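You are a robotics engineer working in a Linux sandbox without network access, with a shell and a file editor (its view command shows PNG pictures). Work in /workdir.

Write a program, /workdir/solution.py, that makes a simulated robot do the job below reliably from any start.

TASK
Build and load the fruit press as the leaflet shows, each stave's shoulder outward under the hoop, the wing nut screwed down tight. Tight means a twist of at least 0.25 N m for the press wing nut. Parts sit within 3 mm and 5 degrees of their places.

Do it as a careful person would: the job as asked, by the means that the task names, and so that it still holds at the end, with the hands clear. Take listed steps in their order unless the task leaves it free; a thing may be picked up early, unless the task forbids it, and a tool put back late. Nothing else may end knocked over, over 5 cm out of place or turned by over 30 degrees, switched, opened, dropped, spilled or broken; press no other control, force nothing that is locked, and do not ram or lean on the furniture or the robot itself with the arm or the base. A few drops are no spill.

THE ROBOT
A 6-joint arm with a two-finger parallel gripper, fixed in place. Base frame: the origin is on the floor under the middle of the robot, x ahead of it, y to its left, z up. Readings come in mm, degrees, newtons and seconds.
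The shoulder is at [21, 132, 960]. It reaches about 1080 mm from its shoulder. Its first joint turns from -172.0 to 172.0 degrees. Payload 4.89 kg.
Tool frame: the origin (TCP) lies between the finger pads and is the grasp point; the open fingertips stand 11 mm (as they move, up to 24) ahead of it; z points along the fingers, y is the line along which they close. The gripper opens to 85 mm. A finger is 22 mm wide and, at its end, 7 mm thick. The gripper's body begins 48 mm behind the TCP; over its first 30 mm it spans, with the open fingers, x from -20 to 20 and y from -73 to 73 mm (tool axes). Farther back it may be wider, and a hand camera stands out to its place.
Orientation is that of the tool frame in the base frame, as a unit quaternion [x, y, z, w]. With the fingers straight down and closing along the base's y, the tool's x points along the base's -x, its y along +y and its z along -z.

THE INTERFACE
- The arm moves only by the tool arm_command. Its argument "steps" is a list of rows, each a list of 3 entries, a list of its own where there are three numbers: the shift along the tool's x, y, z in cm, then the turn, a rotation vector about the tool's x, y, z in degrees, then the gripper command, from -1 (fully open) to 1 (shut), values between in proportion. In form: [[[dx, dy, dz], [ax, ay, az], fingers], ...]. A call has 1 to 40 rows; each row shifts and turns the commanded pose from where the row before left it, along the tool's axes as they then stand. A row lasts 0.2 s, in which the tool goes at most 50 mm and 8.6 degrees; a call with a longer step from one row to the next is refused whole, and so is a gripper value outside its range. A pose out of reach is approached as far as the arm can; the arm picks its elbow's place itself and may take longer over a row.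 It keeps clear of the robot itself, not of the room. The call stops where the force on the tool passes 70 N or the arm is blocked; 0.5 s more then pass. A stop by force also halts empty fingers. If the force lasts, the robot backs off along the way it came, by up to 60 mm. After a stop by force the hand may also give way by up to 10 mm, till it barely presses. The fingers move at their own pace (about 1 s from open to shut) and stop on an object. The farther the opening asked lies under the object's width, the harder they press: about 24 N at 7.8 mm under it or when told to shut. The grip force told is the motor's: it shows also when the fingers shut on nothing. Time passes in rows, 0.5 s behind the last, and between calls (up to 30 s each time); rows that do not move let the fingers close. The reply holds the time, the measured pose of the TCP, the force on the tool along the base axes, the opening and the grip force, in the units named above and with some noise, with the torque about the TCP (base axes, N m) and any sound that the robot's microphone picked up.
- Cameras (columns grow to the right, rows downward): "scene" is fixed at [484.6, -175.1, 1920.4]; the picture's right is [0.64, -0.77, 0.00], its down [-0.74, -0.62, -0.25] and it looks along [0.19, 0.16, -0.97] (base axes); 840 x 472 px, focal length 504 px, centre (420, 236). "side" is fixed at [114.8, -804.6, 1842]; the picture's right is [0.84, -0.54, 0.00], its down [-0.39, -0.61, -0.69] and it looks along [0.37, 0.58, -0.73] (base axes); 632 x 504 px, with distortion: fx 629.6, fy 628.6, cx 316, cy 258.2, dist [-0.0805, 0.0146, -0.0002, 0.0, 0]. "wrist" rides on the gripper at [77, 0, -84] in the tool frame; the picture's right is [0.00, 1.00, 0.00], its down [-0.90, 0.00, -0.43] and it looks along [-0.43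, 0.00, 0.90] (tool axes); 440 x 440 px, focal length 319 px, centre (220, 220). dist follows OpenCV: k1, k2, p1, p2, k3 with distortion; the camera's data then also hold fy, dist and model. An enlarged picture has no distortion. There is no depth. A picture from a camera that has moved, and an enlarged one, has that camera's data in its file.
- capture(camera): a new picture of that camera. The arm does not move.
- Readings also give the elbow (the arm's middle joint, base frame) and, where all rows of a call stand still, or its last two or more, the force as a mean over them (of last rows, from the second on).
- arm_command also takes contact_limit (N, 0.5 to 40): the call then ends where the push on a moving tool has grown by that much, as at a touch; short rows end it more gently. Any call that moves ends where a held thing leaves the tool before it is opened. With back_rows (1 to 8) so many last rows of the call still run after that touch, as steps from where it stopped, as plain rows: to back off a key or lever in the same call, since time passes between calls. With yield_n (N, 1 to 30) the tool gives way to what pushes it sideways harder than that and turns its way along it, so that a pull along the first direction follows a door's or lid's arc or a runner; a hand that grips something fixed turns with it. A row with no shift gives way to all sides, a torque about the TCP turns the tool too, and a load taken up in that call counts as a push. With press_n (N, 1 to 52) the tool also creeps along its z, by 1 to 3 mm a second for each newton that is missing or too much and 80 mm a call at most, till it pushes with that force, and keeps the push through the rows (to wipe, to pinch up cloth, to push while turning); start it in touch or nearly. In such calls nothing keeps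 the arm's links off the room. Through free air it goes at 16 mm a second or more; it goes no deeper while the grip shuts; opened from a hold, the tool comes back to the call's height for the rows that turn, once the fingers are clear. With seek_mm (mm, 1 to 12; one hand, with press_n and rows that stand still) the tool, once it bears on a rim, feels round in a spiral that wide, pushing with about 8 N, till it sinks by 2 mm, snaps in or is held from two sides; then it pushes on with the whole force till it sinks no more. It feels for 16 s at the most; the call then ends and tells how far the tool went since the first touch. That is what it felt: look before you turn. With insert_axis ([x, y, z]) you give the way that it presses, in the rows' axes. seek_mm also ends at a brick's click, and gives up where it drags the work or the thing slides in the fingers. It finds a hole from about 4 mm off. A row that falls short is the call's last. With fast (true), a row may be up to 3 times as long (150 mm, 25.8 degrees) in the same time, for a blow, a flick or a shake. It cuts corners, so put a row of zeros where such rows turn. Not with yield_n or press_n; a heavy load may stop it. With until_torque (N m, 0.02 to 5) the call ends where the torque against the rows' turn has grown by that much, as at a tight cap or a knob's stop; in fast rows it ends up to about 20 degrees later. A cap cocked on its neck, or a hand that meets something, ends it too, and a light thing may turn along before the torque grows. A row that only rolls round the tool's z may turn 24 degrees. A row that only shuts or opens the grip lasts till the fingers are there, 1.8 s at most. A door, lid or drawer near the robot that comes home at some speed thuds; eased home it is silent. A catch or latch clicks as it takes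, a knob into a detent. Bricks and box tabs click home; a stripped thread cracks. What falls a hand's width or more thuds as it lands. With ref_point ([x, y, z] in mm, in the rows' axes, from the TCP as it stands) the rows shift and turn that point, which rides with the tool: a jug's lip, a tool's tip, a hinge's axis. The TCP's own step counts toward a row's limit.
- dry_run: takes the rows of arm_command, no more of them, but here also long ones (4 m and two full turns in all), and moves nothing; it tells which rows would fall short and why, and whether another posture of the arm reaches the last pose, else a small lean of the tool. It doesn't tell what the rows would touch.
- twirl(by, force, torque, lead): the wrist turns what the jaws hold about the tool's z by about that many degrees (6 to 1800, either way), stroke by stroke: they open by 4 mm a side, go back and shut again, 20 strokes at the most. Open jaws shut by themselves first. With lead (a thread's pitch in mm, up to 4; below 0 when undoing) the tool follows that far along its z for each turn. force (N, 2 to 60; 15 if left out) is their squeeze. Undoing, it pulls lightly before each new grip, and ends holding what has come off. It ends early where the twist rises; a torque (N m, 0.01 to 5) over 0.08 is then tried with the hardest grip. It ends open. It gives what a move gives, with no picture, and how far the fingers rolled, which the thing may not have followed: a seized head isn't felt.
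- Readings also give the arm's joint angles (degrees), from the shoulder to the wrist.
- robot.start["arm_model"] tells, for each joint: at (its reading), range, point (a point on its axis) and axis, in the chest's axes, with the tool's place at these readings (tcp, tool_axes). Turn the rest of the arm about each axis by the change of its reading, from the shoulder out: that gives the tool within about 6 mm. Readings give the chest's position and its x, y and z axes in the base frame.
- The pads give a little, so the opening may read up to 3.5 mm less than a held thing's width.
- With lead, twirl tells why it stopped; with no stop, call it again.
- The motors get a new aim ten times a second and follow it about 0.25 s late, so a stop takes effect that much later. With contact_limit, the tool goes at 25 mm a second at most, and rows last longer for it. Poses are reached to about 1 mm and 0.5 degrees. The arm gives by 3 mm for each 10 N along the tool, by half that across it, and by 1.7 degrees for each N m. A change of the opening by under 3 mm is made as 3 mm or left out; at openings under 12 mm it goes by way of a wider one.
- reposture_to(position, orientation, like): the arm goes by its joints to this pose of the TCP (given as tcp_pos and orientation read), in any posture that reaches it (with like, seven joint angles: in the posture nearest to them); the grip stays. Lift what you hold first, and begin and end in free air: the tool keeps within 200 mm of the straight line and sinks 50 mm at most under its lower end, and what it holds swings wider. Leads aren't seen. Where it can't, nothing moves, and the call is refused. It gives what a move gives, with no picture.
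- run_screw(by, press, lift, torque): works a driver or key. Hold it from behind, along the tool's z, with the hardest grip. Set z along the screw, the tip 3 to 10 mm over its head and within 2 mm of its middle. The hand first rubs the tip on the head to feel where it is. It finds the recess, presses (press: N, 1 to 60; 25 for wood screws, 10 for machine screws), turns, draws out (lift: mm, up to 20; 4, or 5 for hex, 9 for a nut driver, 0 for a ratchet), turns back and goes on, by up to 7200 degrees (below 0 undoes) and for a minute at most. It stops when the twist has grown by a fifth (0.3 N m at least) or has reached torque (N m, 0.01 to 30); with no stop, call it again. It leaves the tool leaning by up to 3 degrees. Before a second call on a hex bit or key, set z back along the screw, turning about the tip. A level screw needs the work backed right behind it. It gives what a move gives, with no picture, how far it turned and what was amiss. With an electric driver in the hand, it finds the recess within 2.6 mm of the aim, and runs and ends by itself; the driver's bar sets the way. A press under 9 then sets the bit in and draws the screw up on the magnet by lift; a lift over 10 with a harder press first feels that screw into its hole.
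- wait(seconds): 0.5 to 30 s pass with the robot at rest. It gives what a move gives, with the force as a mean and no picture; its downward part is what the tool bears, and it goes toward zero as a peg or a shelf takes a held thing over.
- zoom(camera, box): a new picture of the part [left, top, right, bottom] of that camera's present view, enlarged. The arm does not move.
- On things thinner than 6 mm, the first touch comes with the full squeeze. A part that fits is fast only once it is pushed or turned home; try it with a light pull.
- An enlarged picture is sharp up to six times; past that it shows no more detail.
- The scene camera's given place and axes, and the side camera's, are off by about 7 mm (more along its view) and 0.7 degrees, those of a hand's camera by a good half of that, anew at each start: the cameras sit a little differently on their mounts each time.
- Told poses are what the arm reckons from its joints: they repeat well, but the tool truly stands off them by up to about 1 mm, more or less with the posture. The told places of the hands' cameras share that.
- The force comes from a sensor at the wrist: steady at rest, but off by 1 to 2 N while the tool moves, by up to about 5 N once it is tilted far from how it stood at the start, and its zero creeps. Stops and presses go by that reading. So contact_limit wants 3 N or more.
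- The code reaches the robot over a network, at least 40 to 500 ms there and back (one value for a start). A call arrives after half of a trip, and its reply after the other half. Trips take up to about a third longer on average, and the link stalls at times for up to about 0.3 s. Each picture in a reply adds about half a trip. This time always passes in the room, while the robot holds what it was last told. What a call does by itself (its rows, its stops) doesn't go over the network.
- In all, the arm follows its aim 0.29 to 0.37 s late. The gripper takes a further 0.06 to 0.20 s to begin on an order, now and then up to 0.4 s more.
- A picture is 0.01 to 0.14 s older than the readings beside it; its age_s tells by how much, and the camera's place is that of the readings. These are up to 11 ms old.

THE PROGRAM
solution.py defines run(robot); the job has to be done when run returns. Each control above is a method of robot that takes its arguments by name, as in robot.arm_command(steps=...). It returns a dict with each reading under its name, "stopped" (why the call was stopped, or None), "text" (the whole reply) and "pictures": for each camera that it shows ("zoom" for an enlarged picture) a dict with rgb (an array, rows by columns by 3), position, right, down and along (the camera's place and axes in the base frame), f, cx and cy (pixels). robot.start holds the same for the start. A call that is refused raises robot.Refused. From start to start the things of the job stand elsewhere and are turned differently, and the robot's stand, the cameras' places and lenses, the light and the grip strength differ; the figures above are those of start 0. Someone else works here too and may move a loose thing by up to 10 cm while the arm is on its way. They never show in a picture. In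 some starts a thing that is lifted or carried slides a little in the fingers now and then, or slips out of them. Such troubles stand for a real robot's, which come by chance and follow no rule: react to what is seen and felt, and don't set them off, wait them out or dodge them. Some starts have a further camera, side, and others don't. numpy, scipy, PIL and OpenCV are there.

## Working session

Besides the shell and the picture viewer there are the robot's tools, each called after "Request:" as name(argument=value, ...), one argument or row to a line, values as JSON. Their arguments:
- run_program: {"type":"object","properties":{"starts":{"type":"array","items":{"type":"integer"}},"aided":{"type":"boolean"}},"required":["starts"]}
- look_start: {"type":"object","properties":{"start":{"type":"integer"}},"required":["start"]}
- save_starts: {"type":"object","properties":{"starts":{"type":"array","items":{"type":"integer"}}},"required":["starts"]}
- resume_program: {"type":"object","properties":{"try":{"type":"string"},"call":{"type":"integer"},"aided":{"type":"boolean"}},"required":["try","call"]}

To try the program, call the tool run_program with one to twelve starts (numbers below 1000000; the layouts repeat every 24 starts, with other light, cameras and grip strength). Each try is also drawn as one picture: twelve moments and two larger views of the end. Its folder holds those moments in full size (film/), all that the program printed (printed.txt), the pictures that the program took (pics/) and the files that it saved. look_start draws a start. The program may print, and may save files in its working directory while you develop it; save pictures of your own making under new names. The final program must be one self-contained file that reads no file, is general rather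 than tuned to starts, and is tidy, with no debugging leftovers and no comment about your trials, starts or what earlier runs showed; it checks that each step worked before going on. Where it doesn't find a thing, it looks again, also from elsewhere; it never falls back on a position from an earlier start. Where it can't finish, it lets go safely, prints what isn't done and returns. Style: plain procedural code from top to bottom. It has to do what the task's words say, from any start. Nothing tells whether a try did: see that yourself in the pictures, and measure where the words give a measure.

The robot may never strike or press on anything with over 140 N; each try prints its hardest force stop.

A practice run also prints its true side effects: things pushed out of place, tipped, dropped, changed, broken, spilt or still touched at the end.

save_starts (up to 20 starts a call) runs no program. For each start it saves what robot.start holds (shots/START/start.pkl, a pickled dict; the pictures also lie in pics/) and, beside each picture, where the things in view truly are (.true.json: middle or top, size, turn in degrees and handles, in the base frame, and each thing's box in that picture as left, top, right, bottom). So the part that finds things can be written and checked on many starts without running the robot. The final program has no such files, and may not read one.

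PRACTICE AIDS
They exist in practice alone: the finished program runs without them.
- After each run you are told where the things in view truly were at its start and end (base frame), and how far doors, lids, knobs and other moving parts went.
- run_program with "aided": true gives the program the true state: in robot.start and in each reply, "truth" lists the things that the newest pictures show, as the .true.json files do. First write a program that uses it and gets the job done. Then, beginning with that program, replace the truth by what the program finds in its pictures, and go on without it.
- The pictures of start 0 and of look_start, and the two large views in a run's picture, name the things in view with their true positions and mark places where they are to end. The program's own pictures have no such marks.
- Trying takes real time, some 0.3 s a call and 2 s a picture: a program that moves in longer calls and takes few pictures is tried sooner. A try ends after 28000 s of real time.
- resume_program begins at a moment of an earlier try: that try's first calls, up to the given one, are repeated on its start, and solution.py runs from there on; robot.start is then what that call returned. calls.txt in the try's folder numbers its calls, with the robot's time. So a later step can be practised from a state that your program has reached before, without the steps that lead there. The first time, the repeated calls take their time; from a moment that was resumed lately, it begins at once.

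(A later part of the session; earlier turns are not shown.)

Request:
run_program(
  starts=[96,97,98,99,100,101,102,103,104,105,106,107],
)

```text
start 96: the program ran to its end; ended at 1675 s after 601 calls; force stops 0; side effects: none; picture: runs/061_start96/film.png
truly, at the start (base frame, mm): oak stave middle [899.0, -43.0, 792.0], turned -165.0 degrees; oak stave middle [1042.0, 223.0, 792.0], turned 26.0 degrees; oak stave middle [627.0, 238.0, 792.0], turned -121.0 degrees; oak stave middle [741.0, 394.0, 792.0], turned -116.0 degrees; oak stave middle [951.0, 198.0, 792.0], turned -75.0 degrees; oak stave middle [685.0, 235.0, 792.0], turned 98.0 degrees; oak stave middle [599.0, 295.0, 792.0], turned -109.0 degrees; oak stave middle [890.0, 425.0, 792.0], turned -161.0 degrees; oak stave middle [589.0, 352.0, 792.0], turned 65.0 degrees; oak stave middle [948.0, -17.0, 792.0], turned 33.0 degrees; pulp bundle middle [624.0, 27.0, 771.0], turned 57.0 degrees; half-moon board middle [698.0, 309.0, 747.0], turned -98.0 degrees; pulp bundle middle [655.0, 130.0, 771.0], turned 116.0 degrees; half-moon board middle [669.0, 455.0, 747.0], turned -172.0 degrees; press block middle [616.0, -421.0, 751.0], turned 158.0 degrees; press block middle [599.0, -81.0, 751.0], turned 13.0 degrees
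truly, at the end (base frame, mm): oak stave middle [821.0, -70.0, 835.0], turned -18.0 degrees; oak stave middle [760.0, -114.0, 835.0], turned -90.0 degrees; oak stave middle [760.0, 14.0, 835.0], turned 90.0 degrees; oak stave middle [700.0, -70.0, 834.0], turned -162.0 degrees; oak stave middle [797.0, -102.0, 834.0], turned -54.0 degrees; oak stave middle [798.0, 1.0, 834.0], turned 54.0 degrees; oak stave middle [722.0, 1.0, 834.0], turned 126.0 degrees; oak stave middle [722.0, -102.0, 834.0], turned -126.0 degrees; oak stave middle [699.0, -30.0, 834.0], turned 162.0 degrees; oak stave middle [821.0, -31.0, 834.0], turned 18.0 degrees; pulp bundle middle [760.0, -20.0, 813.0], turned 90.0 degrees; half-moon board middle [761.0, -81.0, 851.0], turned -91.0 degrees; pulp bundle middle [760.0, -79.0, 813.0], turned -91.0 degrees; half-moon board middle [759.0, -19.0, 851.0], turned 90.0 degrees; press block middle [761.0, -29.0, 891.0], turned 180.0 degrees; press block middle [739.0, -49.0, 869.0], turned 90.0 degrees
The press is built and loaded, and its nut is tight.

start 97: the program ran to its end; ended at 1577 s after 551 calls; force stops 0; side effects: none; picture: runs/061_start97/film.png
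truly, at the start (base frame, mm): oak stave middle [817.0, -10.0, 792.0], turned -136.0 degrees; oak stave middle [923.0, 59.0, 792.0], turned -95.0 degrees; oak stave middle [979.0, 330.0, 792.0], turned 150.0 degrees; oak stave middle [659.0, 287.0, 792.0], turned 94.0 degrees; oak stave middle [968.0, 219.0, 792.0], turned -82.0 degrees; oak stave middle [727.0, 392.0, 792.0], turned 19.0 degrees; oak stave middle [685.0, 3.0, 792.0], turned 37.0 degrees; oak stave middle [671.0, 111.0, 792.0], turned 40.0 degrees; oak stave middle [758.0, 70.0, 792.0], turned 7.0 degrees; oak stave middle [840.0, -212.0, 792.0], turned -49.0 degrees; pulp bundle middle [613.0, -2.0, 771.0], turned 156.0 degrees; half-moon board middle [651.0, 225.0, 747.0], turned 71.0 degrees; pulp bundle middle [628.0, -168.0, 771.0], turned 175.0 degrees; half-moon board middle [645.0, 379.0, 747.0], turned 160.0 degrees; press block middle [921.0, -200.0, 751.0], turned 161.0 degrees; press block middle [671.0, -639.0, 751.0], turned -99.0 degrees
truly, at the end (base frame, mm): oak stave middle [760.0, -36.0, 834.0], turned 90.0 degrees; oak stave middle [722.0, -48.0, 834.0], turned 126.0 degrees; oak stave middle [723.0, -152.0, 835.0], turned -126.0 degrees; oak stave middle [700.0, -120.0, 835.0], turned -162.0 degrees; oak stave middle [699.0, -81.0, 835.0], turned 162.0 degrees; oak stave middle [760.0, -164.0, 834.0], turned -90.0 degrees; oak stave middle [798.0, -48.0, 834.0], turned 54.0 degrees; oak stave middle [798.0, -152.0, 834.0], turned -54.0 degrees; oak stave middle [821.0, -120.0, 834.0], turned -18.0 degrees; oak stave middle [821.0, -80.0, 835.0], turned 18.0 degrees; pulp bundle middle [760.0, -71.0, 813.0], turned 90.0 degrees; half-moon board middle [760.0, -69.0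, 851.0], turned 91.0 degrees; pulp bundle middle [761.0, -129.0, 813.0], turned -91.0 degrees; half-moon board middle [760.0, -131.0, 851.0], turned -91.0 degrees; press block middle [760.0, -80.0, 891.0], turned -180.0 degrees; press block middle [760.0, -122.0, 891.0], turned 0.0 degrees
The press is built and loaded, and its nut is tight.

start 98: the simulator could not run this start; take another

start 99: the program ran to its end; ended at 1942 s after 651 calls; force stops 0; side effects: none; picture: runs/061_start99/film.png
truly, at the start (base frame, mm): oak stave middle [804.0, 394.0, 792.0], turned -142.0 degrees; oak stave middle [757.0, -61.0, 792.0], turned 126.0 degrees; oak stave middle [483.0, 59.0, 792.0], turned 162.0 degrees; oak stave middle [816.0, 307.0, 792.0], turned 6.0 degrees; oak stave middle [650.0, 360.0, 792.0], turned 171.0 degrees; oak stave middle [488.0, 414.0, 792.0], turned 70.0 degrees; oak stave middle [614.0, 431.0, 792.0], turned -122.0 degrees; oak stave middle [530.0, 25.0, 792.0], turned 116.0 degrees; oak stave middle [710.0, 127.0, 792.0], turned 45.0 degrees; oak stave middle [773.0, 121.0, 792.0], turned 10.0 degrees; pulp bundle middle [569.0, -141.0, 771.0], turned -173.0 degrees; half-moon board middle [587.0, 313.0, 747.0], turned 15.0 degrees; pulp bundle middle [661.0, 564.0, 771.0], turned 119.0 degrees; half-moon board middle [896.0, 440.0, 747.0], turned 76.0 degrees; press block middle [744.0, -118.0, 751.0], turned -18.0 degrees; press block middle [602.0, -474.0, 751.0], turned -23.0 degrees
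truly, at the end (base frame, mm): oak stave middle [599.0, -20.0, 834.0], turned -162.0 degrees; oak stave middle [721.0, -20.0, 834.0], turned -18.0 degrees; oak stave middle [599.0, 20.0, 834.0], turned 162.0 degrees; oak stave middle [622.0, 52.0, 834.0], turned 126.0 degrees; oak stave middle [660.0, 64.0, 834.0], turned 90.0 degrees; oak stave middle [660.0, -64.0, 835.0], turned -90.0 degrees; oak stave middle [622.0, -52.0, 834.0], turned -126.0 degrees; oak stave middle [698.0, -51.0, 834.0], turned -54.0 degrees; oak stave middle [721.0, 19.0, 834.0], turned 18.0 degrees; oak stave middle [697.0, 52.0, 834.0], turned 54.0 degrees; pulp bundle middle [660.0, -28.0, 813.0], turned -91.0 degrees; half-moon board middle [661.0, 33.0, 851.0], turned 88.0 degrees; pulp bundle middle [660.0, 30.0, 813.0], turned 90.0 degrees; half-moon board middle [660.0, -31.0, 851.0], turned -90.0 degrees; press block middle [681.0, -1.0, 869.0], turned -90.0 degrees; press block middle [660.0, 21.0, 891.0], turned 0.0 degrees
The press is built and loaded, and its nut is tight.

start 100: the simulator could not run this start; take another

start 101: the program ran to its end; ended at 1540 s after 516 calls; force stops 0; side effects: none; picture: runs/061_start101/film.png
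truly, at the start (base frame, mm): oak stave middle [799.0, -69.0, 792.0], turned -88.0 degrees; oak stave middle [607.0, -4.0, 798.0], turned -149.0 degrees; oak stave middle [779.0, -16.0, 792.0], turned 80.0 degrees; oak stave middle [626.0, 252.0, 792.0], turned 0.0 degrees; oak stave middle [473.0, 127.0, 792.0], turned 109.0 degrees; oak stave middle [587.0, 108.0, 792.0], turned -142.0 degrees; oak stave middle [748.0, 392.0, 792.0], turned -55.0 degrees; oak stave middle [617.0, 193.0, 792.0], turned -116.0 degrees; oak stave middle [657.0, 411.0, 792.0], turned 64.0 degrees; oak stave middle [638.0, 66.0, 792.0], turned 138.0 degrees; pulp bundle middle [512.0, -12.0, 771.0], turned 156.0 degrees; half-moon board middle [860.0, 322.0, 747.0], turned 139.0 degrees; pulp bundle middle [509.0, 251.0, 771.0], turned 111.0 degrees; half-moon board middle [522.0, 404.0, 747.0], turned -16.0 degrees; press block middle [684.0, -281.0, 751.0], turned 7.0 degrees; press block middle [778.0, -187.0, 751.0], turned -171.0 degrees
truly, at the end (base frame, mm): oak stave middle [599.0, -120.0, 834.0], turned -162.0 degrees; oak stave middle [599.0, -80.0, 835.0], turned 162.0 degrees; oak stave middle [622.0, -48.0, 834.0], turned 126.0 degrees; oak stave middle [721.0, -80.0, 835.0], turned 18.0 degrees; oak stave middle [698.0, -48.0, 834.0], turned 54.0 degrees; oak stave middle [623.0, -152.0, 834.0], turned -126.0 degrees; oak stave middle [721.0, -120.0, 834.0], turned -18.0 degrees; oak stave middle [660.0, -164.0, 835.0], turned -90.0 degrees; oak stave middle [698.0, -152.0, 834.0], turned -54.0 degrees; oak stave middle [660.0, -36.0, 834.0], turned 90.0 degrees; pulp bundle middle [661.0, -70.0, 813.0], turned 90.0 degrees; half-moon board middle [660.0,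 -69.0, 851.0], turned 90.0 degrees; pulp bundle middle [661.0, -129.0, 813.0], turned -90.0 degrees; half-moon board middle [661.0, -131.0, 851.0], turned -90.0 degrees; press block middle [640.0, -100.0, 869.0], turned 90.0 degrees; press block middle [682.0, -100.0, 869.0], turned -90.0 degrees
The press is built and loaded, and its nut is tight.

start 102: the program ran to its end; ended at 1596 s after 530 calls; force stops 0; side effects: none; picture: runs/061_start102/film.png
truly, at the start (base frame, mm): oak stave middle [775.0, 474.0, 792.0], turned 14.0 degrees; oak stave middle [651.0, -35.0, 792.0], turned 30.0 degrees; oak stave middle [670.0, 17.0, 792.0], turned -72.0 degrees; oak stave middle [824.0, 409.0, 792.0], turned -136.0 degrees; oak stave middle [920.0, 16.0, 792.0], turned -100.0 degrees; oak stave middle [994.0, 195.0, 792.0], turned 61.0 degrees; oak stave middle [979.0, 303.0, 792.0], turned -175.0 degrees; oak stave middle [963.0, 22.0, 792.0], turned -5.0 degrees; oak stave middle [855.0, 457.0, 792.0], turned -100.0 degrees; oak stave middle [642.0, 64.0, 792.0], turned -71.0 degrees; pulp bundle middle [743.0, 117.0, 771.0], turned -82.0 degrees; half-moon board middle [730.0, 285.0, 747.0], turned -90.0 degrees; pulp bundle middle [724.0, 209.0, 771.0], turned -91.0 degrees; half-moon board middle [721.0, 353.0, 747.0], turned -84.0 degrees; press block middle [676.0, -360.0, 751.0], turned 132.0 degrees; press block middle [644.0, -112.0, 751.0], turned 86.0 degrees
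truly, at the end (base frame, mm): oak stave middle [773.0, -102.0, 834.0], turned -126.0 degrees; oak stave middle [848.0, 2.0, 834.0], turned 54.0 degrees; oak stave middle [871.0, -70.0, 834.0], turned -18.0 degrees; oak stave middle [749.0, -70.0, 835.0], turned -162.0 degrees; oak stave middle [871.0, -30.0, 834.0], turned 18.0 degrees; oak stave middle [810.0, 14.0, 834.0], turned 90.0 degrees; oak stave middle [749.0, -30.0, 834.0], turned 163.0 degrees; oak stave middle [848.0, -102.0, 834.0], turned -54.0 degrees; oak stave middle [773.0, 2.0, 835.0], turned 126.0 degrees; oak stave middle [810.0, -114.0, 834.0], turned -90.0 degrees; pulp bundle middle [810.0, -21.0, 813.0], turned 89.0 degrees; half-moon board middle [810.0, -82.0, 851.0], turned -90.0 degrees; pulp bundle middle [811.0, -80.0, 813.0], turned -91.0 degrees; half-moon board middle [810.0, -19.0, 851.0], turned 89.0 degrees; press block middle [810.0, -71.0, 891.0], turned -180.0 degrees; press block middle [790.0, -50.0, 869.0], turned 90.0 degrees
The press is built and loaded, and its nut is tight.

start 103: the program ran to its end; ended at 1481 s after 530 calls; force stops 0; side effects: none; picture: runs/061_start103/film.png
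truly, at the start (base frame, mm): oak stave middle [915.0, 236.0, 792.0], turned 91.0 degrees; oak stave middle [810.0, 60.0, 792.0], turned -82.0 degrees; oak stave middle [535.0, 244.0, 792.0], turned -13.0 degrees; oak stave middle [857.0, 37.0, 792.0], turned -170.0 degrees; oak stave middle [812.0, -97.0, 792.0], turned -64.0 degrees; oak stave middle [638.0, 119.0, 792.0], turned 31.0 degrees; oak stave middle [978.0, 269.0, 792.0], turned -32.0 degrees; oak stave middle [877.0, 122.0, 792.0], turned 51.0 degrees; oak stave middle [930.0, 385.0, 792.0], turned -152.0 degrees; oak stave middle [849.0, -20.0, 792.0], turned 32.0 degrees; pulp bundle middle [561.0, -57.0, 771.0], turned 162.0 degrees; half-moon board middle [606.0, 354.0, 747.0], turned 92.0 degrees; pulp bundle middle [619.0, 277.0, 771.0], turned 74.0 degrees; half-moon board middle [729.0, 475.0, 747.0], turned 17.0 degrees; press block middle [880.0, -423.0, 751.0], turned -40.0 degrees; press block middle [660.0, -523.0, 751.0], turned 98.0 degrees
truly, at the end (base frame, mm): oak stave middle [672.0, -101.0, 834.0], turned -126.0 degrees; oak stave middle [771.0, -30.0, 834.0], turned 18.0 degrees; oak stave middle [673.0, 2.0, 834.0], turned 126.0 degrees; oak stave middle [747.0, 2.0, 834.0], turned 54.0 degrees; oak stave middle [748.0, -102.0, 835.0], turned -54.0 degrees; oak stave middle [710.0, -114.0, 834.0], turned -90.0 degrees; oak stave middle [650.0, -30.0, 835.0], turned 162.0 degrees; oak stave middle [710.0, 14.0, 834.0], turned 90.0 degrees; oak stave middle [650.0, -70.0, 834.0], turned -162.0 degrees; oak stave middle [771.0, -70.0, 834.0], turned -18.0 degrees; pulp bundle middle [711.0, -80.0, 813.0], turned -90.0 degrees; half-moon board middle [710.0, -19.0, 851.0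], turned 90.0 degrees; pulp bundle middle [711.0, -20.0, 813.0], turned 90.0 degrees; half-moon board middle [709.0, -81.0, 851.0], turned -90.0 degrees; press block middle [732.0, -50.0, 869.0], turned -90.0 degrees; press block middle [710.0, -71.0, 891.0], turned -180.0 degrees
The press is built and loaded, and its nut is tight.

start 104: the program ran to its end; ended at 1895 s after 665 calls; force stops 0; side effects: none; picture: runs/061_start104/film.png
truly, at the start (base frame, mm): oak stave middle [606.0, 322.0, 792.0], turned 74.0 degrees; oak stave middle [591.0, 142.0, 792.0], turned 156.0 degrees; oak stave middle [838.0, 28.0, 792.0], turned 179.0 degrees; oak stave middle [609.0, 59.0, 792.0], turned -22.0 degrees; oak stave middle [951.0, -82.0, 792.0], turned 116.0 degrees; oak stave middle [1013.0, 248.0, 792.0], turned 17.0 degrees; oak stave middle [608.0, 259.0, 792.0], turned 78.0 degrees; oak stave middle [739.0, 37.0, 792.0], turned -12.0 degrees; oak stave middle [861.0, 368.0, 792.0], turned -151.0 degrees; oak stave middle [777.0, -254.0, 792.0], turned 33.0 degrees; pulp bundle middle [926.0, 17.0, 771.0], turned 173.0 degrees; half-moon board middle [945.0, 184.0, 747.0], turned 3.0 degrees; pulp bundle middle [699.0, 94.0, 771.0], turned -93.0 degrees; half-moon board middle [678.0, 356.0, 747.0], turned 163.0 degrees; press block middle [914.0, -146.0, 751.0], turned 166.0 degrees; press block middle [663.0, -360.0, 751.0], turned -32.0 degrees
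truly, at the end (base frame, mm): oak stave middle [797.0, -152.0, 834.0], turned -54.0 degrees; oak stave middle [699.0, -120.0, 834.0], turned -162.0 degrees; oak stave middle [723.0, -49.0, 835.0], turned 126.0 degrees; oak stave middle [699.0, -80.0, 834.0], turned 162.0 degrees; oak stave middle [821.0, -81.0, 834.0], turned 18.0 degrees; oak stave middle [760.0, -164.0, 834.0], turned -90.0 degrees; oak stave middle [821.0, -120.0, 834.0], turned -18.0 degrees; oak stave middle [760.0, -35.0, 835.0], turned 90.0 degrees; oak stave middle [722.0, -151.0, 834.0], turned -126.0 degrees; oak stave middle [797.0, -50.0, 835.0], turned 54.0 degrees; pulp bundle middle [760.0, -71.0, 813.0], turned 90.0 degrees; half-moon board middle [761.0, -71.0, 851.0], turned 90.0 degrees; pulp bundle middle [760.0, -129.0, 813.0], turned -90.0 degrees; half-moon board middle [760.0, -129.0, 851.0], turned -90.0 degrees; press block middle [761.0, -78.0, 891.0], turned 180.0 degrees; press block middle [739.0, -100.0, 869.0], turned -90.0 degrees
The press is built and loaded, and its nut is tight.

start 105: the program ran to its end; ended at 1592 s after 570 calls; force stops 0; side effects: none; picture: runs/061_start105/film.png
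truly, at the start (base frame, mm): oak stave middle [889.0, 62.0, 792.0], turned -167.0 degrees; oak stave middle [921.0, 443.0, 792.0], turned 165.0 degrees; oak stave middle [642.0, 364.0, 792.0], turned -138.0 degrees; oak stave middle [801.0, 57.0, 792.0], turned -98.0 degrees; oak stave middle [833.0, 432.0, 792.0], turned -79.0 degrees; oak stave middle [918.0, 155.0, 792.0], turned -52.0 degrees; oak stave middle [743.0, 87.0, 792.0], turned -52.0 degrees; oak stave middle [921.0, 300.0, 792.0], turned -136.0 degrees; oak stave middle [609.0, -69.0, 792.0], turned -94.0 degrees; oak stave middle [907.0, 19.0, 792.0], turned 71.0 degrees; pulp bundle middle [629.0, 89.0, 771.0], turned -7.0 degrees; half-moon board middle [647.0, 287.0, 747.0], turned -73.0 degrees; pulp bundle middle [621.0, 190.0, 771.0], turned -85.0 degrees; half-moon board middle [715.0, 445.0, 747.0], turned 99.0 degrees; press block middle [847.0, -200.0, 751.0], turned 120.0 degrees; press block middle [586.0, -203.0, 751.0], turned -113.0 degrees
truly, at the end (base frame, mm): oak stave middle [760.0, 14.0, 834.0], turned 90.0 degrees; oak stave middle [722.0, -102.0, 835.0], turned -126.0 degrees; oak stave middle [699.0, -30.0, 834.0], turned 162.0 degrees; oak stave middle [797.0, 2.0, 834.0], turned 54.0 degrees; oak stave middle [699.0, -70.0, 834.0], turned -162.0 degrees; oak stave middle [760.0, -114.0, 834.0], turned -90.0 degrees; oak stave middle [820.0, -30.0, 834.0], turned 18.0 degrees; oak stave middle [723.0, 1.0, 834.0], turned 126.0 degrees; oak stave middle [821.0, -70.0, 834.0], turned -18.0 degrees; oak stave middle [798.0, -102.0, 834.0], turned -54.0 degrees; pulp bundle middle [760.0, -20.0, 813.0], turned 90.0 degrees; half-moon board middle [760.0, -19.0,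 851.0], turned 89.0 degrees; pulp bundle middle [759.0, -80.0, 813.0], turned -91.0 degrees; half-moon board middle [758.0, -81.0, 851.0], turned -90.0 degrees; press block middle [780.0, -50.0, 869.0], turned 90.0 degrees; press block middle [739.0, -49.0, 869.0], turned -90.0 degrees
The press is built and loaded, and its nut is tight.

start 106: the program ran to its end; ended at 1686 s after 580 calls; force stops 0; side effects: none; picture: runs/061_start106/film.png
truly, at the start (base frame, mm): oak stave middle [846.0, 494.0, 792.0], turned 25.0 degrees; oak stave middle [893.0, 431.0, 792.0], turned -163.0 degrees; oak stave middle [801.0, 211.0, 792.0], turned -21.0 degrees; oak stave middle [792.0, 495.0, 792.0], turned 99.0 degrees; oak stave middle [769.0, 148.0, 792.0], turned -13.0 degrees; oak stave middle [770.0, 450.0, 792.0], turned -153.0 degrees; oak stave middle [789.0, 390.0, 792.0], turned 57.0 degrees; oak stave middle [789.0, 279.0, 792.0], turned 107.0 degrees; oak stave middle [1004.0, 394.0, 792.0], turned 157.0 degrees; oak stave middle [962.0, 296.0, 792.0], turned -178.0 degrees; pulp bundle middle [669.0, 28.0, 771.0], turned -2.0 degrees; half-moon board middle [701.0, 339.0, 747.0], turned 81.0 degrees; pulp bundle middle [713.0, 226.0, 771.0], turned 12.0 degrees; half-moon board middle [666.0, 464.0, 747.0], turned 120.0 degrees; press block middle [752.0, -179.0, 751.0], turned 99.0 degrees; press block middle [941.0, -93.0, 751.0], turned 177.0 degrees
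truly, at the end (base frame, mm): oak stave middle [810.0, -64.0, 834.0], turned -90.0 degrees; oak stave middle [772.0, -52.0, 834.0], turned -125.0 degrees; oak stave middle [848.0, 52.0, 835.0], turned 54.0 degrees; oak stave middle [749.0, -20.0, 835.0], turned -162.0 degrees; oak stave middle [810.0, 64.0, 834.0], turned 90.0 degrees; oak stave middle [772.0, 52.0, 834.0], turned 126.0 degrees; oak stave middle [871.0, -19.0, 834.0], turned -18.0 degrees; oak stave middle [871.0, 20.0, 834.0], turned 18.0 degrees; oak stave middle [848.0, -52.0, 835.0], turned -54.0 degrees; oak stave middle [749.0, 20.0, 834.0], turned 162.0 degrees; pulp bundle middle [809.0, -30.0, 813.0], turned -90.0 degrees; half-moon board middle [809.0, 31.0, 851.0], turned 89.0 degrees; pulp bundle middle [810.0, 30.0, 813.0], turned 90.0 degrees; half-moon board middle [809.0, -31.0, 851.0], turned -90.0 degrees; press block middle [789.0, -1.0, 869.0], turned 90.0 degrees; press block middle [810.0, 21.0, 891.0], turned 180.0 degrees
The press is built and loaded, and its nut is tight.

start 107: the program ran to its end; ended at 1493 s after 522 calls; force stops 0; side effects: none; picture: runs/061_start107/film.png
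truly, at the start (base frame, mm): oak stave middle [822.0, 157.0, 792.0], turned 35.0 degrees; oak stave middle [580.0, 243.0, 792.0], turned -22.0 degrees; oak stave middle [883.0, 60.0, 792.0], turned 121.0 degrees; oak stave middle [960.0, 394.0, 792.0], turned -173.0 degrees; oak stave middle [625.0, -120.0, 792.0], turned 88.0 degrees; oak stave middle [660.0, 478.0, 792.0], turned 115.0 degrees; oak stave middle [947.0, 89.0, 792.0], turned -52.0 degrees; oak stave middle [729.0, 488.0, 792.0], turned -30.0 degrees; oak stave middle [731.0, 373.0, 792.0], turned -23.0 degrees; oak stave middle [751.0, 136.0, 792.0], turned -122.0 degrees; pulp bundle middle [617.0, 81.0, 771.0], turned -123.0 degrees; half-moon board middle [690.0, 305.0, 747.0], turned -81.0 degrees; pulp bundle middle [678.0, 207.0, 771.0], turned -117.0 degrees; half-moon board middle [645.0, 377.0, 747.0], turned -92.0 degrees; press block middle [944.0, -32.0, 751.0], turned -148.0 degrees; press block middle [637.0, -376.0, 751.0], turned 108.0 degrees
truly, at the end (base frame, mm): oak stave middle [798.0, 51.0, 834.0], turned 54.0 degrees; oak stave middle [699.0, -20.0, 835.0], turned -162.0 degrees; oak stave middle [760.0, 64.0, 834.0], turned 90.0 degrees; oak stave middle [760.0, -64.0, 834.0], turned -89.0 degrees; oak stave middle [699.0, 20.0, 834.0], turned 162.0 degrees; oak stave middle [797.0, -52.0, 835.0], turned -54.0 degrees; oak stave middle [821.0, 20.0, 834.0], turned 18.0 degrees; oak stave middle [723.0, -52.0, 834.0], turned -126.0 degrees; oak stave middle [820.0, -20.0, 834.0], turned -18.0 degrees; oak stave middle [723.0, 52.0, 834.0], turned 126.0 degrees; pulp bundle middle [760.0, 29.0, 813.0], turned 90.0 degrees; half-moon board middle [761.0, -30.0,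 851.0], turned -90.0 degrees; pulp bundle middle [761.0, -30.0, 813.0], turned -90.0 degrees; half-moon board middle [759.0, 31.0, 851.0], turned 90.0 degrees; press block middle [781.0, 0.0, 869.0], turned -90.0 degrees; press block middle [739.0, 0.0, 869.0], turned 90.0 degrees
The press is built and loaded, and its nut is tight.
```

```bash
cd /workdir; ls runs | tail -12; for r in runs/061_start*; do echo "== $r"; grep -hE "!!|TAKE False|CHECK False|lower False|carry False|SLID|put_aside|look_for_f|make_way|drag|let_tip|push_in|tighten|survey|END" $r/log.txt | sed -e 's/^\[.*\]#/#/' | cut -c1-150 | head -24; done
```

```text
061_start100
061_start101
061_start102
061_start103
061_start104
061_start105
061_start106
061_start107
061_start96
061_start97
061_start98
061_start99
== runs/061_start100
== runs/061_start101
#47 t77 survey 16s short [] ba66 sp0 le83 ra81 pu92 bo91 pu93 bo96 st94 st90 st88 st84 st87 st86 st62 st87 st90 st87 bl93 bl90 bl80 bl87 wi92 ho61
#513 t1534   tighten True 933.4 0.42
#516 t1540 END cpu 152
== runs/061_start102
#47 t86 survey 81s short [] ba62 sp0 le56 ra82 bo93 bo93 pu90 pu91 st91 st81 st94 st69 st86 st91 st92 st91 st91 st92 bl90 bl88 bl87 bl87 wi89 ho60
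#58 t122 TAKE False pulp bundle [743.4 115.7 739.5][-81.1   0.   -0. ] s0.88 f0.90 v2.0 grip [-0.3 25.  67.3][ 90.  15. 180.] w40 o62 c5.4 -> 1 w 61.9
#146 t386 make_way 0s wing nut [ 875.9 -172.8  739.5][10.5  0.   0. ] s0.91 f0.98 v1.9 True
#527 t1590   tighten True 933.4 0.43
#530 t1595 END cpu 154
== runs/061_start103
#47 t74 survey 16s short [] ba60 sp0 le78 ra82 bo96 bo85 pu93 pu94 st91 st90 st86 st90 st94 st90 st83 st85 st90 st93 bl89 bl79 bl90 bl86 wi88 ho55
#58 t126   SLIDE_OUT [-11.3   4.1   1. ]
#292 t750 make_way 1s stave [930.4 384.7 740.6][-149.8    0.     0. ] s0.93 f0.97 v2.0 True
#527 t1475   tighten True 935.2 0.41
#530 t1480 END cpu 148
== runs/061_start104
#47 t76 survey 85s short [] ba69 sp0 le62 ra82 pu92 bo91 bo94 pu90 st87 st94 st85 st87 st91 st82 st89 st87 st90 st92 bl90 bl86 bl87 bl84 wi86 ho63
#79 t162 !! stopped in row 8: the held thing left the tool; the commanded pose is now the measured one  [674.9, 93.7, 929.1] w 11.5
#81 t164   carry False 0.4s [675.  94. 929.]
#88 t180   look_for_fallen None
#218 t533   lower False [ 0.5  0.1 23.9]
#220 t535   held st [ 0.  -2.4  0. ][-0.  -0.  -1.6] w 9.9 err SLID
#289 t720   held st [ 0.   0.  -7.5][-0. -0.  0.] w 29.9 err SLID
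#291 t725   lower False [-0.1  0.  17.4]
#293 t728   held st [ 7.1 -0.  -1.9][ 0.  -4.3 -0. ] w 29.9 err SLID
#311 t778   held st [ 0.  -0.  -5.5][-0.  0. -0.] w 9.9 err SLID
#353 t911   carry False 0.9s [ 705. -338.  909.]
#355 t913   held ho [-12.7   0.  -42.8][ 0.  28.8 -0. ] w 16.1 err SLID
#363 t943   put_aside hoop [672.2 441.7 739.3][-0.   9.5  0.1] s0.50 f-1.00 v-1.0
#389 t1051   carry False 1.2s [ 758. -181.  928.]
#391 t1052   held ho [  2.8  -0.3 -23.7][  0.2 -15.7  -0.2] w 16.1 err SLID
#399 t1101   put_aside hoop [677.2 441.  752. ][ -0.4 -15.    0.2] s0.50 f-1.00 v-1.0
#407 t1122   CHECK False stave [0.2 0.6 1.8][-1.4 -0.1 -0.1] s0.46 f0.85 v2.4 
#454 t1273   held ho [  3.8  -0.  -20.7][ 0.  -9.7 -0. ] w 16.1 err SLID
#561 t1565   SLIDE_OUT [ -6.  -10.4   1. ]
#644 t1859   tighten False 937.7 0.22
#662 t1890   tighten True 937.3 0.49
#665 t1895 END cpu 189
== runs/061_start105
#47 t72 survey 78s short [] ba58 sp0 le74 ra80 pu94 pu87 bo93 bo92 st89 st93 st91 st92 st89 st87 st92 st90 st91 st96 bl90 bl88 bl90 bl85 wi88 ho62
#111 t246   CHECK False board [-0.8  2.8 -1. ][0.1 0.5 0.2] s0.81 f0.96 v1.9 
#148 t340   held bo [ 0.   0.3 -3.4][-0.  -0.   1.5] w 43.5 err SLID
#156 t357   CHECK False board [ 0.5 -1.7 -1. ][ 0.5 -0.1  0.2] s0.81 f0.96 v1.9 
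#281 t701   lower False [-0.2 -0.5 17.7]
#360 t931   carry False 0.7s [ 723. -286.  932.]
#362 t932   held ho [-42.2  -0.6 -70.8][-0.7 55.3 -0.8] w 16.0 err SLID
#365 t949   held ho [-0.5  0.  -3.1][ 0.   2.1 -0. ] w 16.0 err SLID
#369 t958   put_aside hoop [ 773.5 -400.9  750.8][-0.1 14.9 -0. ] s0.50 f-1.00 v-1.0
#567 t1586   tighten True 933.9 0.44
#570 t1592 END cpu 159
== runs/061_start106
#47 t82 survey 79s short [] ba72 sp0 le59 ra77 bo96 bo94 pu88 pu94 st93 st93 st92 st92 st90 st90 st91 st83 st91 st89 bl91 bl89 bl88 bl79 wi85 ho60
#121 t304 TAKE False board [665.6 463.8 740.3][120.  -0.  -0.] s0.91 f0.97 v2.0 grip [-0.7 24.9 25.8][ 90.  15. 180.] w43 o65 c9.0 -> 1 w 64.8
#246 t646   held st [-2.8  0.1  2. ][-6.3  1.9 -0.2] w 10.1 err SLID
#254 t673   put_aside stave [ 854.2 -180.3  742.4][45.2 -0.1  0. ] s0.50 f-1.00 v-1.0
#276 t739   held st [ 0.   0.  -3.6][0. 0. 0.] w 10.1 err SLID
#336 t910 make_way 1s stave [846.9 493.6 740.3][24.8  0.   0. ] s0.96 f0.97 v2.0 True
#577 t1679   tighten True 933.3 0.49
#580 t1685 END cpu 163
== runs/061_start107
#47 t79 survey 78s short [] ba71 sp0 le54 ra80 bo91 bo86 pu89 pu88 st88 st83 st78 st89 st91 st81 st82 st93 st84 st90 bl93 bl87 bl83 bl83 wi90 ho53
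#58 t119 TAKE False pulp bundle [616.5  80.3 740.5][-124.   -0.   -0.] s0.81 f0.87 v2.0 grip [-0.3 25.  67.3][-90. -15. 180.] w40 o62 c5.4 -> 1 w 61.9
#257 t656   held st [ 0.   0.  -3.3][0. 0. 0.] w 10.1 err SLID
#519 t1487   tighten True 939.1 0.46
#522 t1493 END cpu 146
== runs/061_start96
#47 t81 survey 80s short [] ba67 sp0 le60 ra81 bo96 pu94 pu96 bo93 st93 st76 st87 st92 st89 st88 st82 st86 st91 st92 bl86 bl93 bl86 bl84 wi90 ho65
#281 t746 make_way 1s stave [1042.1  222.9  739.5][27.5  0.   0. ] s0.86 f0.97 v2.0 True
#290 t772   held st [-0.  -0.  11.9][0. 0. 0.] w 10.0 err SLID
#292 t777   lower False [ 0.2  0.5 11.9]
#296 t782   lower False [ 0.1  0.5 11.8]
#300 t787   lower False [ 0.5  0.5 11.8]
#302 t789   held st [0.  8.7 0.7][0.  0.  6.1] w 10.0 err SLID
#304 t793   lower False [-0.1 -0.3 12.9]
#306 t794   held st [  0.  -10.5   1.3][ 0.   0.  -7.4] w 10.0 err SLID
#308 t798   lower False [-0.5  0.1 12.9]
#312 t803   lower False [ 0.5  0.7 13.1]
#317 t815   lower False [ 0.3  0.2 12.7]
#319 t816   held st [0.  3.2 0.2][0.  0.  2.2] w 10.0 err SLID
#321 t820   lower False [-0.2  0.1 13. ]
#323 t822   held st [ 0.  -2.8 -0. ][-0.  0. -2.] w 10.0 err SLID
#325 t826   lower False [-0.3  0.3 12.8]
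#329 t831   lower False [-0.   0.3 12.9]
#333 t836   lower False [ 0.1 -1.  12.6]
#337 t842   lower False [-0.3  0.6 12.8]
#341 t850   put_aside stave [709.8 430.3 752.1][45.   0.   0.2] s0.50 f-1.00 v-1.0
#363 t917 make_way 1s stave [889.8 424.4 739.5][-161.5    0.     0. ] s0.96 f0.97 v2.0 True
#598 t1669   tighten True 935.8 0.42
#601 t1675 END cpu 159
== runs/061_start97
#47 t78 survey 81s short [] ba65 sp0 le65 ra80 pu93 bo96 bo90 pu91 st88 st81 st85 st87 st91 st88 st91 st81 st87 st93 bl88 bl86 bl86 bl85 wi90 ho61
#114 t264 make_way 0s board [644.5 378.2 740.3][160.3   0.   -0. ] s0.92 f0.96 v2.0 True
#138 t325 TAKE False board [614.6 495.  740.3][134.9   0.   -0. ] s0.97 f0.96 v2.0 grip [ -0.7 -24.9  25.8][  90.  -15. -180.] w43 o65 c9.7 -> 1 w 65.
#279 t714   held st [ 0.  0. -4.][ 0. -0.  0.] w 9.9 err SLID
#297 t767   held st [ 0.  -0.  -4.5][-0.  0. -0.] w 9.9 err SLID
#333 t876   held st [ 0.  -0.  -5.8][0. 0. 0.] w 9.9 err SLID
#548 t1571   tighten True 934.1 0.44
#551 t1576 END cpu 163
== runs/061_start98
== runs/061_start99
#47 t82 survey 79s short [] ba64 sp0 le54 ra79 bo94 pu93 pu90 bo82 st91 st85 st88 st91 st88 st94 st86 st89 st88 st94 bl90 bl91 bl92 bl82 wi90 ho67
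#58 t114 TAKE False pulp bundle [ 568.  -140.1  739.6][-173.4   -0.    -0. ] s0.93 f0.90 v2.0 grip [-0.3 25.  67.3][ -90.  -15. -180.] w40 o62 c5.3 ->
#130 t324 make_way 0s board [895.5 440.8 739.6][75.5 -0.  -0. ] s0.92 f0.96 v2.0 True
#167 t453   CHECK False board [-0.9 -4.6 -1.4][-6.   0.6 -0.2] s0.84 f0.97 v1.9 
#175 t476 make_way 1s board [655.  -29.6 843.6][-96.1  -0.    0. ] s0.76 f0.97 v3.8 True
#180 t494 TAKE False board [655.  -29.6 843.6][-96.1  -0.    0. ] s0.76 f0.97 v3.8 grip [ -2.1 -31.   23.6][-90.   0. 180.] w40 o46 c23.9 -> [ 689.2 -
#188 t515 make_way 1s board [655.1 -29.6 843.5][-96.  -0.   0.] s0.72 f0.97 v3.8 True
#193 t533 TAKE False board [655.1 -29.6 843.5][-96.  -0.   0.] s0.72 f0.97 v3.8 grip [ -2.1 -31.   23.6][-90.   0. 180.] w40 o46 c28.7 -> [ 689.2 -239
#201 t554 make_way 1s board [655.  -29.6 843.5][-96.  -0.   0.] s0.72 f0.97 v3.8 True
#206 t572 TAKE False board [655.  -29.6 843.5][-96.  -0.   0.] s0.72 f0.97 v3.8 grip [ -2.1 -31.   23.6][-90.   0. 180.] w40 o46 c32.8 -> [ 689.2 -239
#214 t593 make_way 1s board [655.  -29.7 843.5][-96.1  -0.    0. ] s0.73 f0.97 v3.8 True
#219 t611 TAKE False board [655.  -29.7 843.5][-96.1  -0.    0. ] s0.73 f0.97 v3.8 grip [ -2.1 -31.   23.6][-90.   0. 180.] w40 o46 c36.9 -> [ 689.2 -
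#227 t632 make_way 1s board [655.  -29.6 843.5][-96.  -0.   0.] s0.73 f0.97 v3.8 True
#232 t650 TAKE False board [655.  -29.6 843.5][-96.  -0.   0.] s0.73 f0.97 v3.8 grip [ -2.1 -31.   23.6][-90.   0. 180.] w40 o46 c40.7 -> [ 689.2 -239
#240 t671 make_way 2s board [654.9 -29.5 843.6][-96.1  -0.    0. ] s0.76 f0.97 v3.8 False
#249 t701 make_way 1s board [655.1 -29.6 843.5][-96.1  -0.    0. ] s0.76 f0.97 v3.8 True
#381 t1061   held st [ 0.   0.  -2.7][0. 0. 0.] w 9.9 err SLID
#416 t1161   held st [ 0.   0.  -4.4][-0.  0. -0.] w 9.9 err SLID
#433 t1211   held st [ 0.  -0.  -4.9][-0.  0. -0.] w 9.9 err SLID
#648 t1935   tighten True 932.8 0.49
#651 t1941 END cpu 177
```

View /workdir/runs/061_start99/film.png

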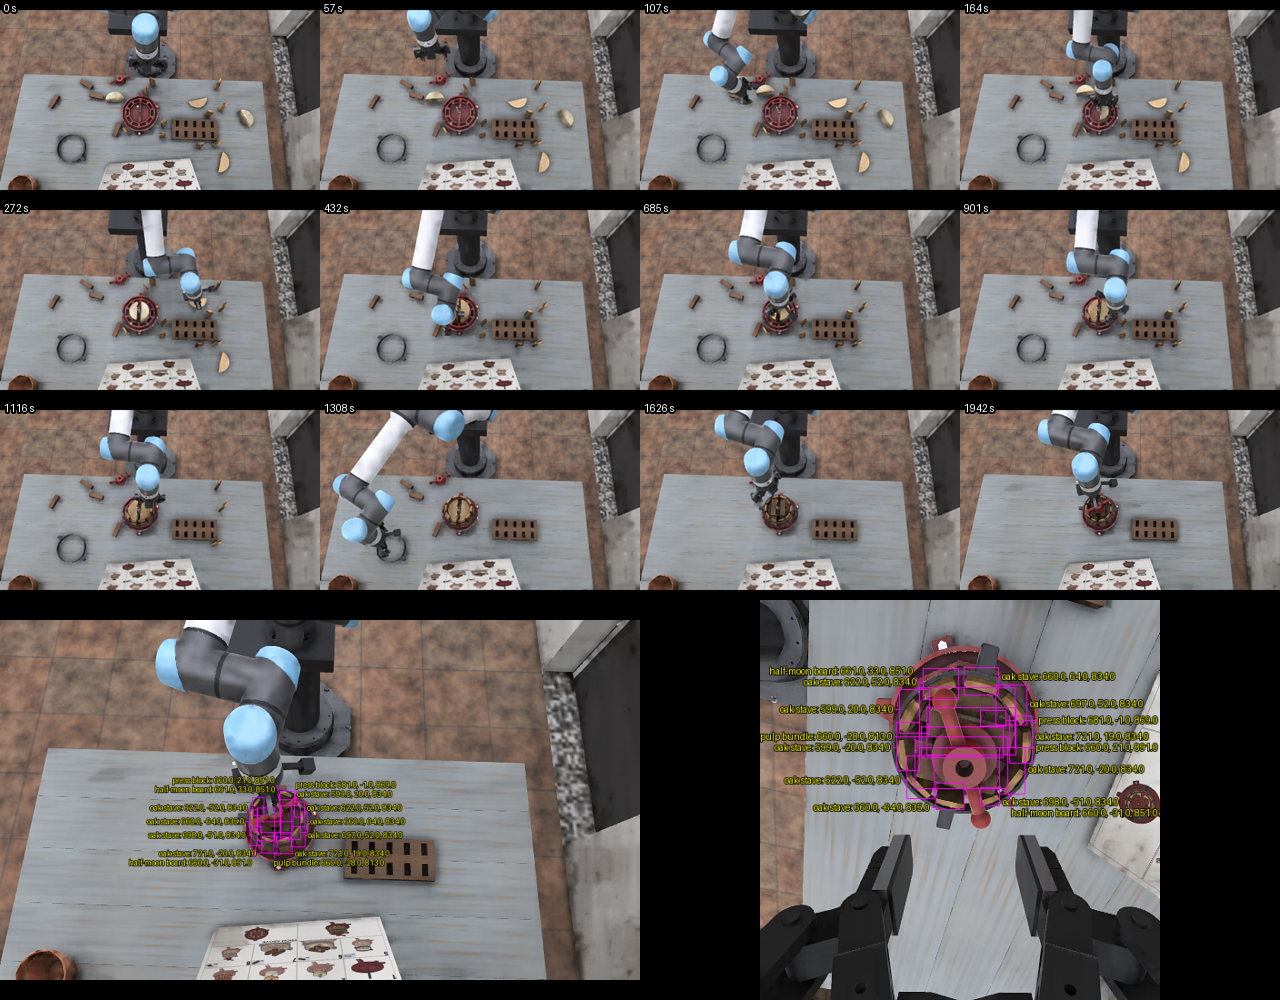

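```bash
cd /workdir; ./lg 061_start99 '' 200 | sed -e 's/^\[.*\]#/#/' | awk '{n=substr($1,2)+0} n>=145 && n<=182' | cut -c1-200; echo; awk '{n=substr($1,2)+0} n>=152 && n<=182' runs/061_start99/calls.log | cut -c1-190; echo; ./lg 061_start96 '' 200 | sed -e 's/^\[.*\]#/#/' | awk '{n=substr($1,2)+0} n>=278 && n<=296' | cut -c1-220
```

```text
#147 inspect 1s [685. 526.] [145, 147] bo94 st93 
#149 borne True bo 0.98 pre
#153 borne True bo 0.94 grip
#153 TAKE True board [685.5 525.4 739.6][90.8 0.1 -0.] s0.94 grip [-0.7 24.9 25.8][90. 15. 180.] w43 o65 c9.1 -> 1 w 43.1
#158 carry True 2.3s [685. -31. 879.]
#159 borne True bo 0.76 held
#159 held bo [0. -0. -0.][-0. 0. 0.] w 42.5 err 
#161 lower True [-0.2 -0.1 0.4]
#167 CHECK False board [-0.9 -4.6 -1.4][-6. 0.6 -0.2] s0.84 
#167 old True board [0.2 0.3 -1.4][0. 0. -0.] s0.83 OLD
#175 inspect_press 1s [169, 171, 173, 175] ['board [-4.4 -30.1 62.][-96.1 -0. 0.] s0.76'] 
#175 make_way 1s board [655. -29.6 843.6][-96.1 -0. 0.] s0.76 True
#177 borne True bo 0.93 pre
#180 TAKE False board [655. -29.6 843.6][-96.1 -0. 0.] s0.76 grip [-2.1 -31. 23.6][-90. 0. 180.] w40 o46 c23.9 -> [689.2 -239.7 739.6][-135. 0. 0.] w 47.1

#152 arm_ {'steps': 2} t388.3 p[661.0, 524.2, 765.2] F[-0.3, 0.7, 0.3] T[-0.08, -0.03, -0.02] w43.1/28.8  
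#153 capt {'camera': 'wrist'} tNone pNone FNone TNone wNone/None  
#154 arm_ {'steps': 40} t400.9 p[550.8, 325.2, 820.8] F[-0.2, 0.6, -0.4] T[-0.09, -0.02, -0.01] w43.1/29.3  
#155 arm_ {'steps': 40} t409.9 p[565.0, -206.8, 805.9] F[-0.2, -0.9, 0.6] T[0.17, 0.0, 0.0] w43.1/28.8  
#156 arm_ {'steps': 40} t419.0 p[737.2, -451.3, 767.4] F[-0.7, -1.9, 1.6] T[0.3, -0.13, -0.03] w42.5/25.5  
#157 arm_ {'steps': 28} t425.6 p[684.5, -68.4, 910.5] F[-0.2, -1.8, 0.4] T[0.23, -0.04, -0.06] w42.5/25.3  
#158 arm_ {'steps': 16, 'contact_limit': 6.0} t432.5 p[684.5, -31.0, 879.4] F[-0.4, -1.2, 0.8] T[0.17, -0.1, -0.02] w42.5/25.6  
#159 zoom {'camera': 'wrist', 'box': [55, 108, 387, 440]} tNone pNone FNone TNone wNone/None  
#160 arm_ {'steps': 2, 'contact_limit': 6.0} t434.7 p[684.5, -29.9, 876.4] F[-0.4, -1.3, 0.7] T[0.18, -0.08, -0.02] w42.5/25.4  
#161 arm_ {'steps': 13, 'contact_limit': 6.0} t437.2 p[684.1, -30.1, 869.5] F[0.2, -0.8, 1.5] T[0.13, -0.03, -0.03] w42.5/25.7 stopped in row 8: TOUCH 
#162 arm_ {'steps': 2} t438.9 p[684.1, -30.1, 869.5] F[0.2, -1.1, 1.2] T[0.15, -0.01, -0.04] w49.9/0.1  
#163 arm_ {'steps': 9} t441.7 p[683.5, -30.7, 969.3] F[-0.4, -1.3, 0.4] T[0.19, -0.06, -0.03] w49.9/0.1  
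#164 arm_ {'steps': 26} t448.0 p[633.9, 29.8, 1011.5] F[-0.4, -0.4, 1.2] T[0.05, -0.05, -0.01] w85.2/0.0  
#165 zoom {'camera': 'wrist', 'box': [91, 90, 349, 348]} tNone pNone FNone TNone wNone/None  
#166 arm_ {'steps': 17} t453.2 p[634.1, -30.3, 1011.3] F[-0.6, 0.2, 1.0] T[-0.03, -0.09, 0.01] w85.2/0.1  
#167 zoom {'camera': 'wrist', 'box': [90, 90, 348, 348]} tNone pNone FNone TNone wNone/None  
#168 arm_ {'steps': 30} t461.3 p[689.2, 25.4, 1012.1] F[-1.1, -0.6, 0.9] T[0.1, -0.15, 0.02] w85.2/0.0  
#169 zoom {'camera': 'wrist', 'box': [90, 89, 350, 349]} tNone pNone FNone TNone wNone/None  
#170 arm_ {'steps': 16} t466.4 p[631.6, 27.8, 1012.6] F[0.1, -0.2, 0.6] T[0.04, 0.03, 0.02] w85.2/0.2  
#171 zoom {'camera': 'wrist', 'box': [90, 90, 348, 348]} tNone pNone FNone TNone wNone/None  
#172 arm_ {'steps': 15} t471.2 p[631.6, -27.1, 1012.5] F[-0.7, -0.3, 0.7] T[0.04, -0.07, 0.01] w85.2/0.1  
#173 zoom {'camera': 'wrist', 'box': [90, 90, 348, 348]} tNone pNone FNone TNone wNone/None  
#174 arm_ {'steps': 16} t476.3 p[689.7, -25.5, 1012.8] F[-1.0, -0.2, 0.9] T[0.03, -0.15, 0.0] w85.2/0.1  
#175 zoom {'camera': 'wrist', 'box': [90, 91, 348, 349]} tNone pNone FNone TNone wNone/None  
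#176 arm_ {'steps': 27} t486.7 p[623.9, -24.9, 946.7] F[0.2, -0.6, 1.0] T[0.09, 0.04, 0.0] w47.1/0.1  
#177 capt {'camera': 'wrist'} tNone pNone FNone TNone wNone/None  
#178 arm_ {'steps': 5} t489.6 p[623.8, -24.7, 902.0] F[-0.2, -0.5, 1.2] T[0.08, 0.0, 0.01] w47.1/0.0  
#179 arm_ {'steps': 8, 'contact_limit': 5} t492.2 p[624.6, -24.9, 873.4] F[-0.6, -0.9, 1.8] T[0.12, -0.02, 0.02] w47.1/0.1 stopped in row 8: TOUCH 
#180 arm_ {'steps': 6} t494.4 p[624.3, -24.6, 953.1] F[0.0, -0.4, 0.6] T[0.07, 0.01, 0.02] w47.1/0.1  
#181 arm_ {'steps': 26} t500.7 p[689.5, 26.0, 1012.2] F[-0.5, -0.7, 0.3] T[0.1, -0.06, 0.02] w85.2/0.1  
#182 zoom {'camera': 'wrist', 'box': [91, 90, 349, 348]} tNone pNone FNone TNone wNone/None  

#281 inspect 0s [1042. 223.] [279, 281] st86 
#281 make_way 1s stave [1042.1 222.9 739.5][27.5 0. 0.] s0.86 True
#283 borne True st 0.97 pre
#287 borne True st 0.91 grip
#287 TAKE True stave [1041.8 224.1 739.5][57.9 -0. 0.] s0.86 grip [-1.8 9.5 104.][-90. -45. 180.] w10 o45 c20.6 -> [679.5 199.9 739.5][0. 0. 0.] w 10.0
#289 carry True 0.7s [678. 209. 857.]
#290 borne True st 0.59 held
#290 held st [-0. -0. 11.9][0. 0. 0.] w 10.0 err SLID
#292 lower False [0.2 0.5 11.9]
#294 borne True st 0.59 held
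#294 held st [0. 0. 0.][-0. 0. 0.] w 10.0 err 
#296 lower False [0.1 0.5 11.8]
```

```bash
cd /workdir; ./lg 061_start104 '' 200 | sed -e 's/^\[.*\]#/#/' | awk '{n=substr($1,2)+0} n>=340 && n<=475' | grep -vE "old True|CHECK True|borne True" | cut -c1-190;  cat dev/t9.py dev/t37.py
```

```text
#341 inspect_press 1s [335, 337, 339, 341] [] 
#341 check_press None
#341 STEP the staves True
#345 inspect 1s [874. -406.] [343, 345] ho54 
#351 TAKE True hoop [874.3 -406. 739.7][4. -0. 0.1] s0.55 grip [-85. -0. 26.][-0. 0. 180.] w16 o38 c4.6 -> 0 w 16.1
#353 carry False 0.9s [705. -338. 909.]
#355 borne False ho 0.16 held
#355 held ho [-12.7 0. -42.8][0. 28.8 -0.] w 16.1 err SLID
#358 carry True 0.4s [578. 441. 807.]
#359 held ho [0. 0. 0.][-0. 0. -0.] w 16.1 err 
#361 lower True [1.2 0.6 -15.]
#363 put_aside hoop [672.2 441.7 739.3][-0. 9.5 0.1] s0.50
#372 inspect_press 1s [366, 368, 370, 372] [] 
#372 check_press None
#380 inspect 2s [674. 442.] [374, 376, 378, 380] ho57 
#386 TAKE True hoop [671.8 442. 739.7][0.1 -0. 0.] s0.57 grip [85. 0. 26.][180. 0. 180.] w16 o38 c5.6 -> 0 w 16.1
#389 carry False 1.2s [758. -181. 928.]
#391 borne False ho 0.39 held
#391 held ho [2.8 -0.3 -23.7][0.2 -15.7 -0.2] w 16.1 err SLID
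#394 carry True 1.2s [760. 441. 828.]
#395 held ho [0. 0. 0.][-0. 0. -0.] w 16.1 err 
#397 lower True [-3.6 -0. -12.8]
#399 put_aside hoop [677.2 441. 752.][-0.4 -15. 0.2] s0.50
#407 inspect_press 1s [401, 403, 405, 407] [] 
#407 CHECK False stave [0.2 0.6 1.8][-1.4 -0.1 -0.1] s0.46 
#407 check_press None
#416 inspect_press 1s [410, 412, 414, 416] ['stave [-38.3 51.9 1.9][126. -3.9 -0.1] s0.83'] 
#423 TAKE True stave [721.8 -47.3 783.6][125.8 -3.8 -0.1] s0.83 grip [-1.8 0. 105.5][-90. 0. -180.] w10 o19 c4.6 -> 3 w 9.9
#426 lower True [0. 0.2 1.6]
#436 inspect_press 1s [430, 432, 434, 436] [] 
#436 check_press None
#436 STEP the staves True
#444 inspect 2s [675. 441.] [438, 440, 442, 444] ho55 
#450 TAKE True hoop [678. 441.7 739.7][-0.6 0. 0.3] s0.56 grip [85. 0. 26.][-180. 0. -180.] w16 o38 c5.6 -> 0 w 16.1
#453 carry True 1.0s [759. -184. 921.]
#454 held ho [3.8 -0. -20.7][0. -9.7 -0.] w 16.1 err SLID
#456 lower True [-0.1 -0.4 -1.8]
#462 STEP the hoop True
#466 inspect 0s [913. -144.] [464, 466] bl72 
#470 inspect 1s [663. -360.] [468, 470] bl90 bl73 wi88 
from load import *
exec(source()); G=globals(); ims=[]
for a in sys.argv[1:]:
    r,n=a.split(':'); d=glob.glob('/workdir/runs/%s*'%r)[0]
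    v=pickle.load(open(d+'/v%04d.pkl'%int(n),'rb')); job=v['job']; prepare_view(job,v)
    T=[t for t in job['things'] if t['kind'] not in ('base','spindle')]
    ims.append(overlay(v,T,G,int(os.environ.get('K',1))))
    if os.environ.get('L'): ims.append(labels(v))
show(ims,4)
exec(open('t25.py').read().split("if __name__")[0])
ims=[]
for a in sys.argv[1:]:
    r,n=a.split(':'); job=_resume(None,r,int(n)); v=V(r,[int(n)])[0]
    take_view=lambda *a: v
    g0=job['held']['grip'].copy(); t0=time.time(); ok=measure_held(job,True)
    t={'kind':job['held']['kind'],'pose':held_pose(job)}; judge(t,[v])
    print(a,ok,E(g0@inverse(job['held']['grip'])),'s%.2f v%.2f'%(t['score'],t['sights']),'%.1fs'%(time.time()-t0))
    ims.append(overlay(v,[t],G,1))
show(ims,5)
```

```bash
cd /workdir/dev; python t37.py 061_start99:159 061_start96:290 061_start105:148 061_start104:454 061_start104:391; cp ../m0.png ../m1.png; python t9.py 061_start99:153 061_start99:165 061_start99:167 061_start99:177
```

```text
061_start99:159 True [ 0. -0. -0.][-0.  0.  0.] s0.27 v0.76 0.0s
061_start96:290 True [0. 0. 0.][-0.  0.  0.] s0.04 v0.20 0.0s
061_start105:148 True [-0.  -0.3 -1.4][ 0.   0.  -1.1] s0.56 v0.78 0.0s
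061_start104:454 True [  3.5  -0.1 -21. ][  0.  -11.5  -0. ] s0.45 v0.24 0.1s
061_start104:391 False [  2.8  -0.3 -23.7][  0.2 -15.7  -0.2] s0.56 v0.27 3.1s
```

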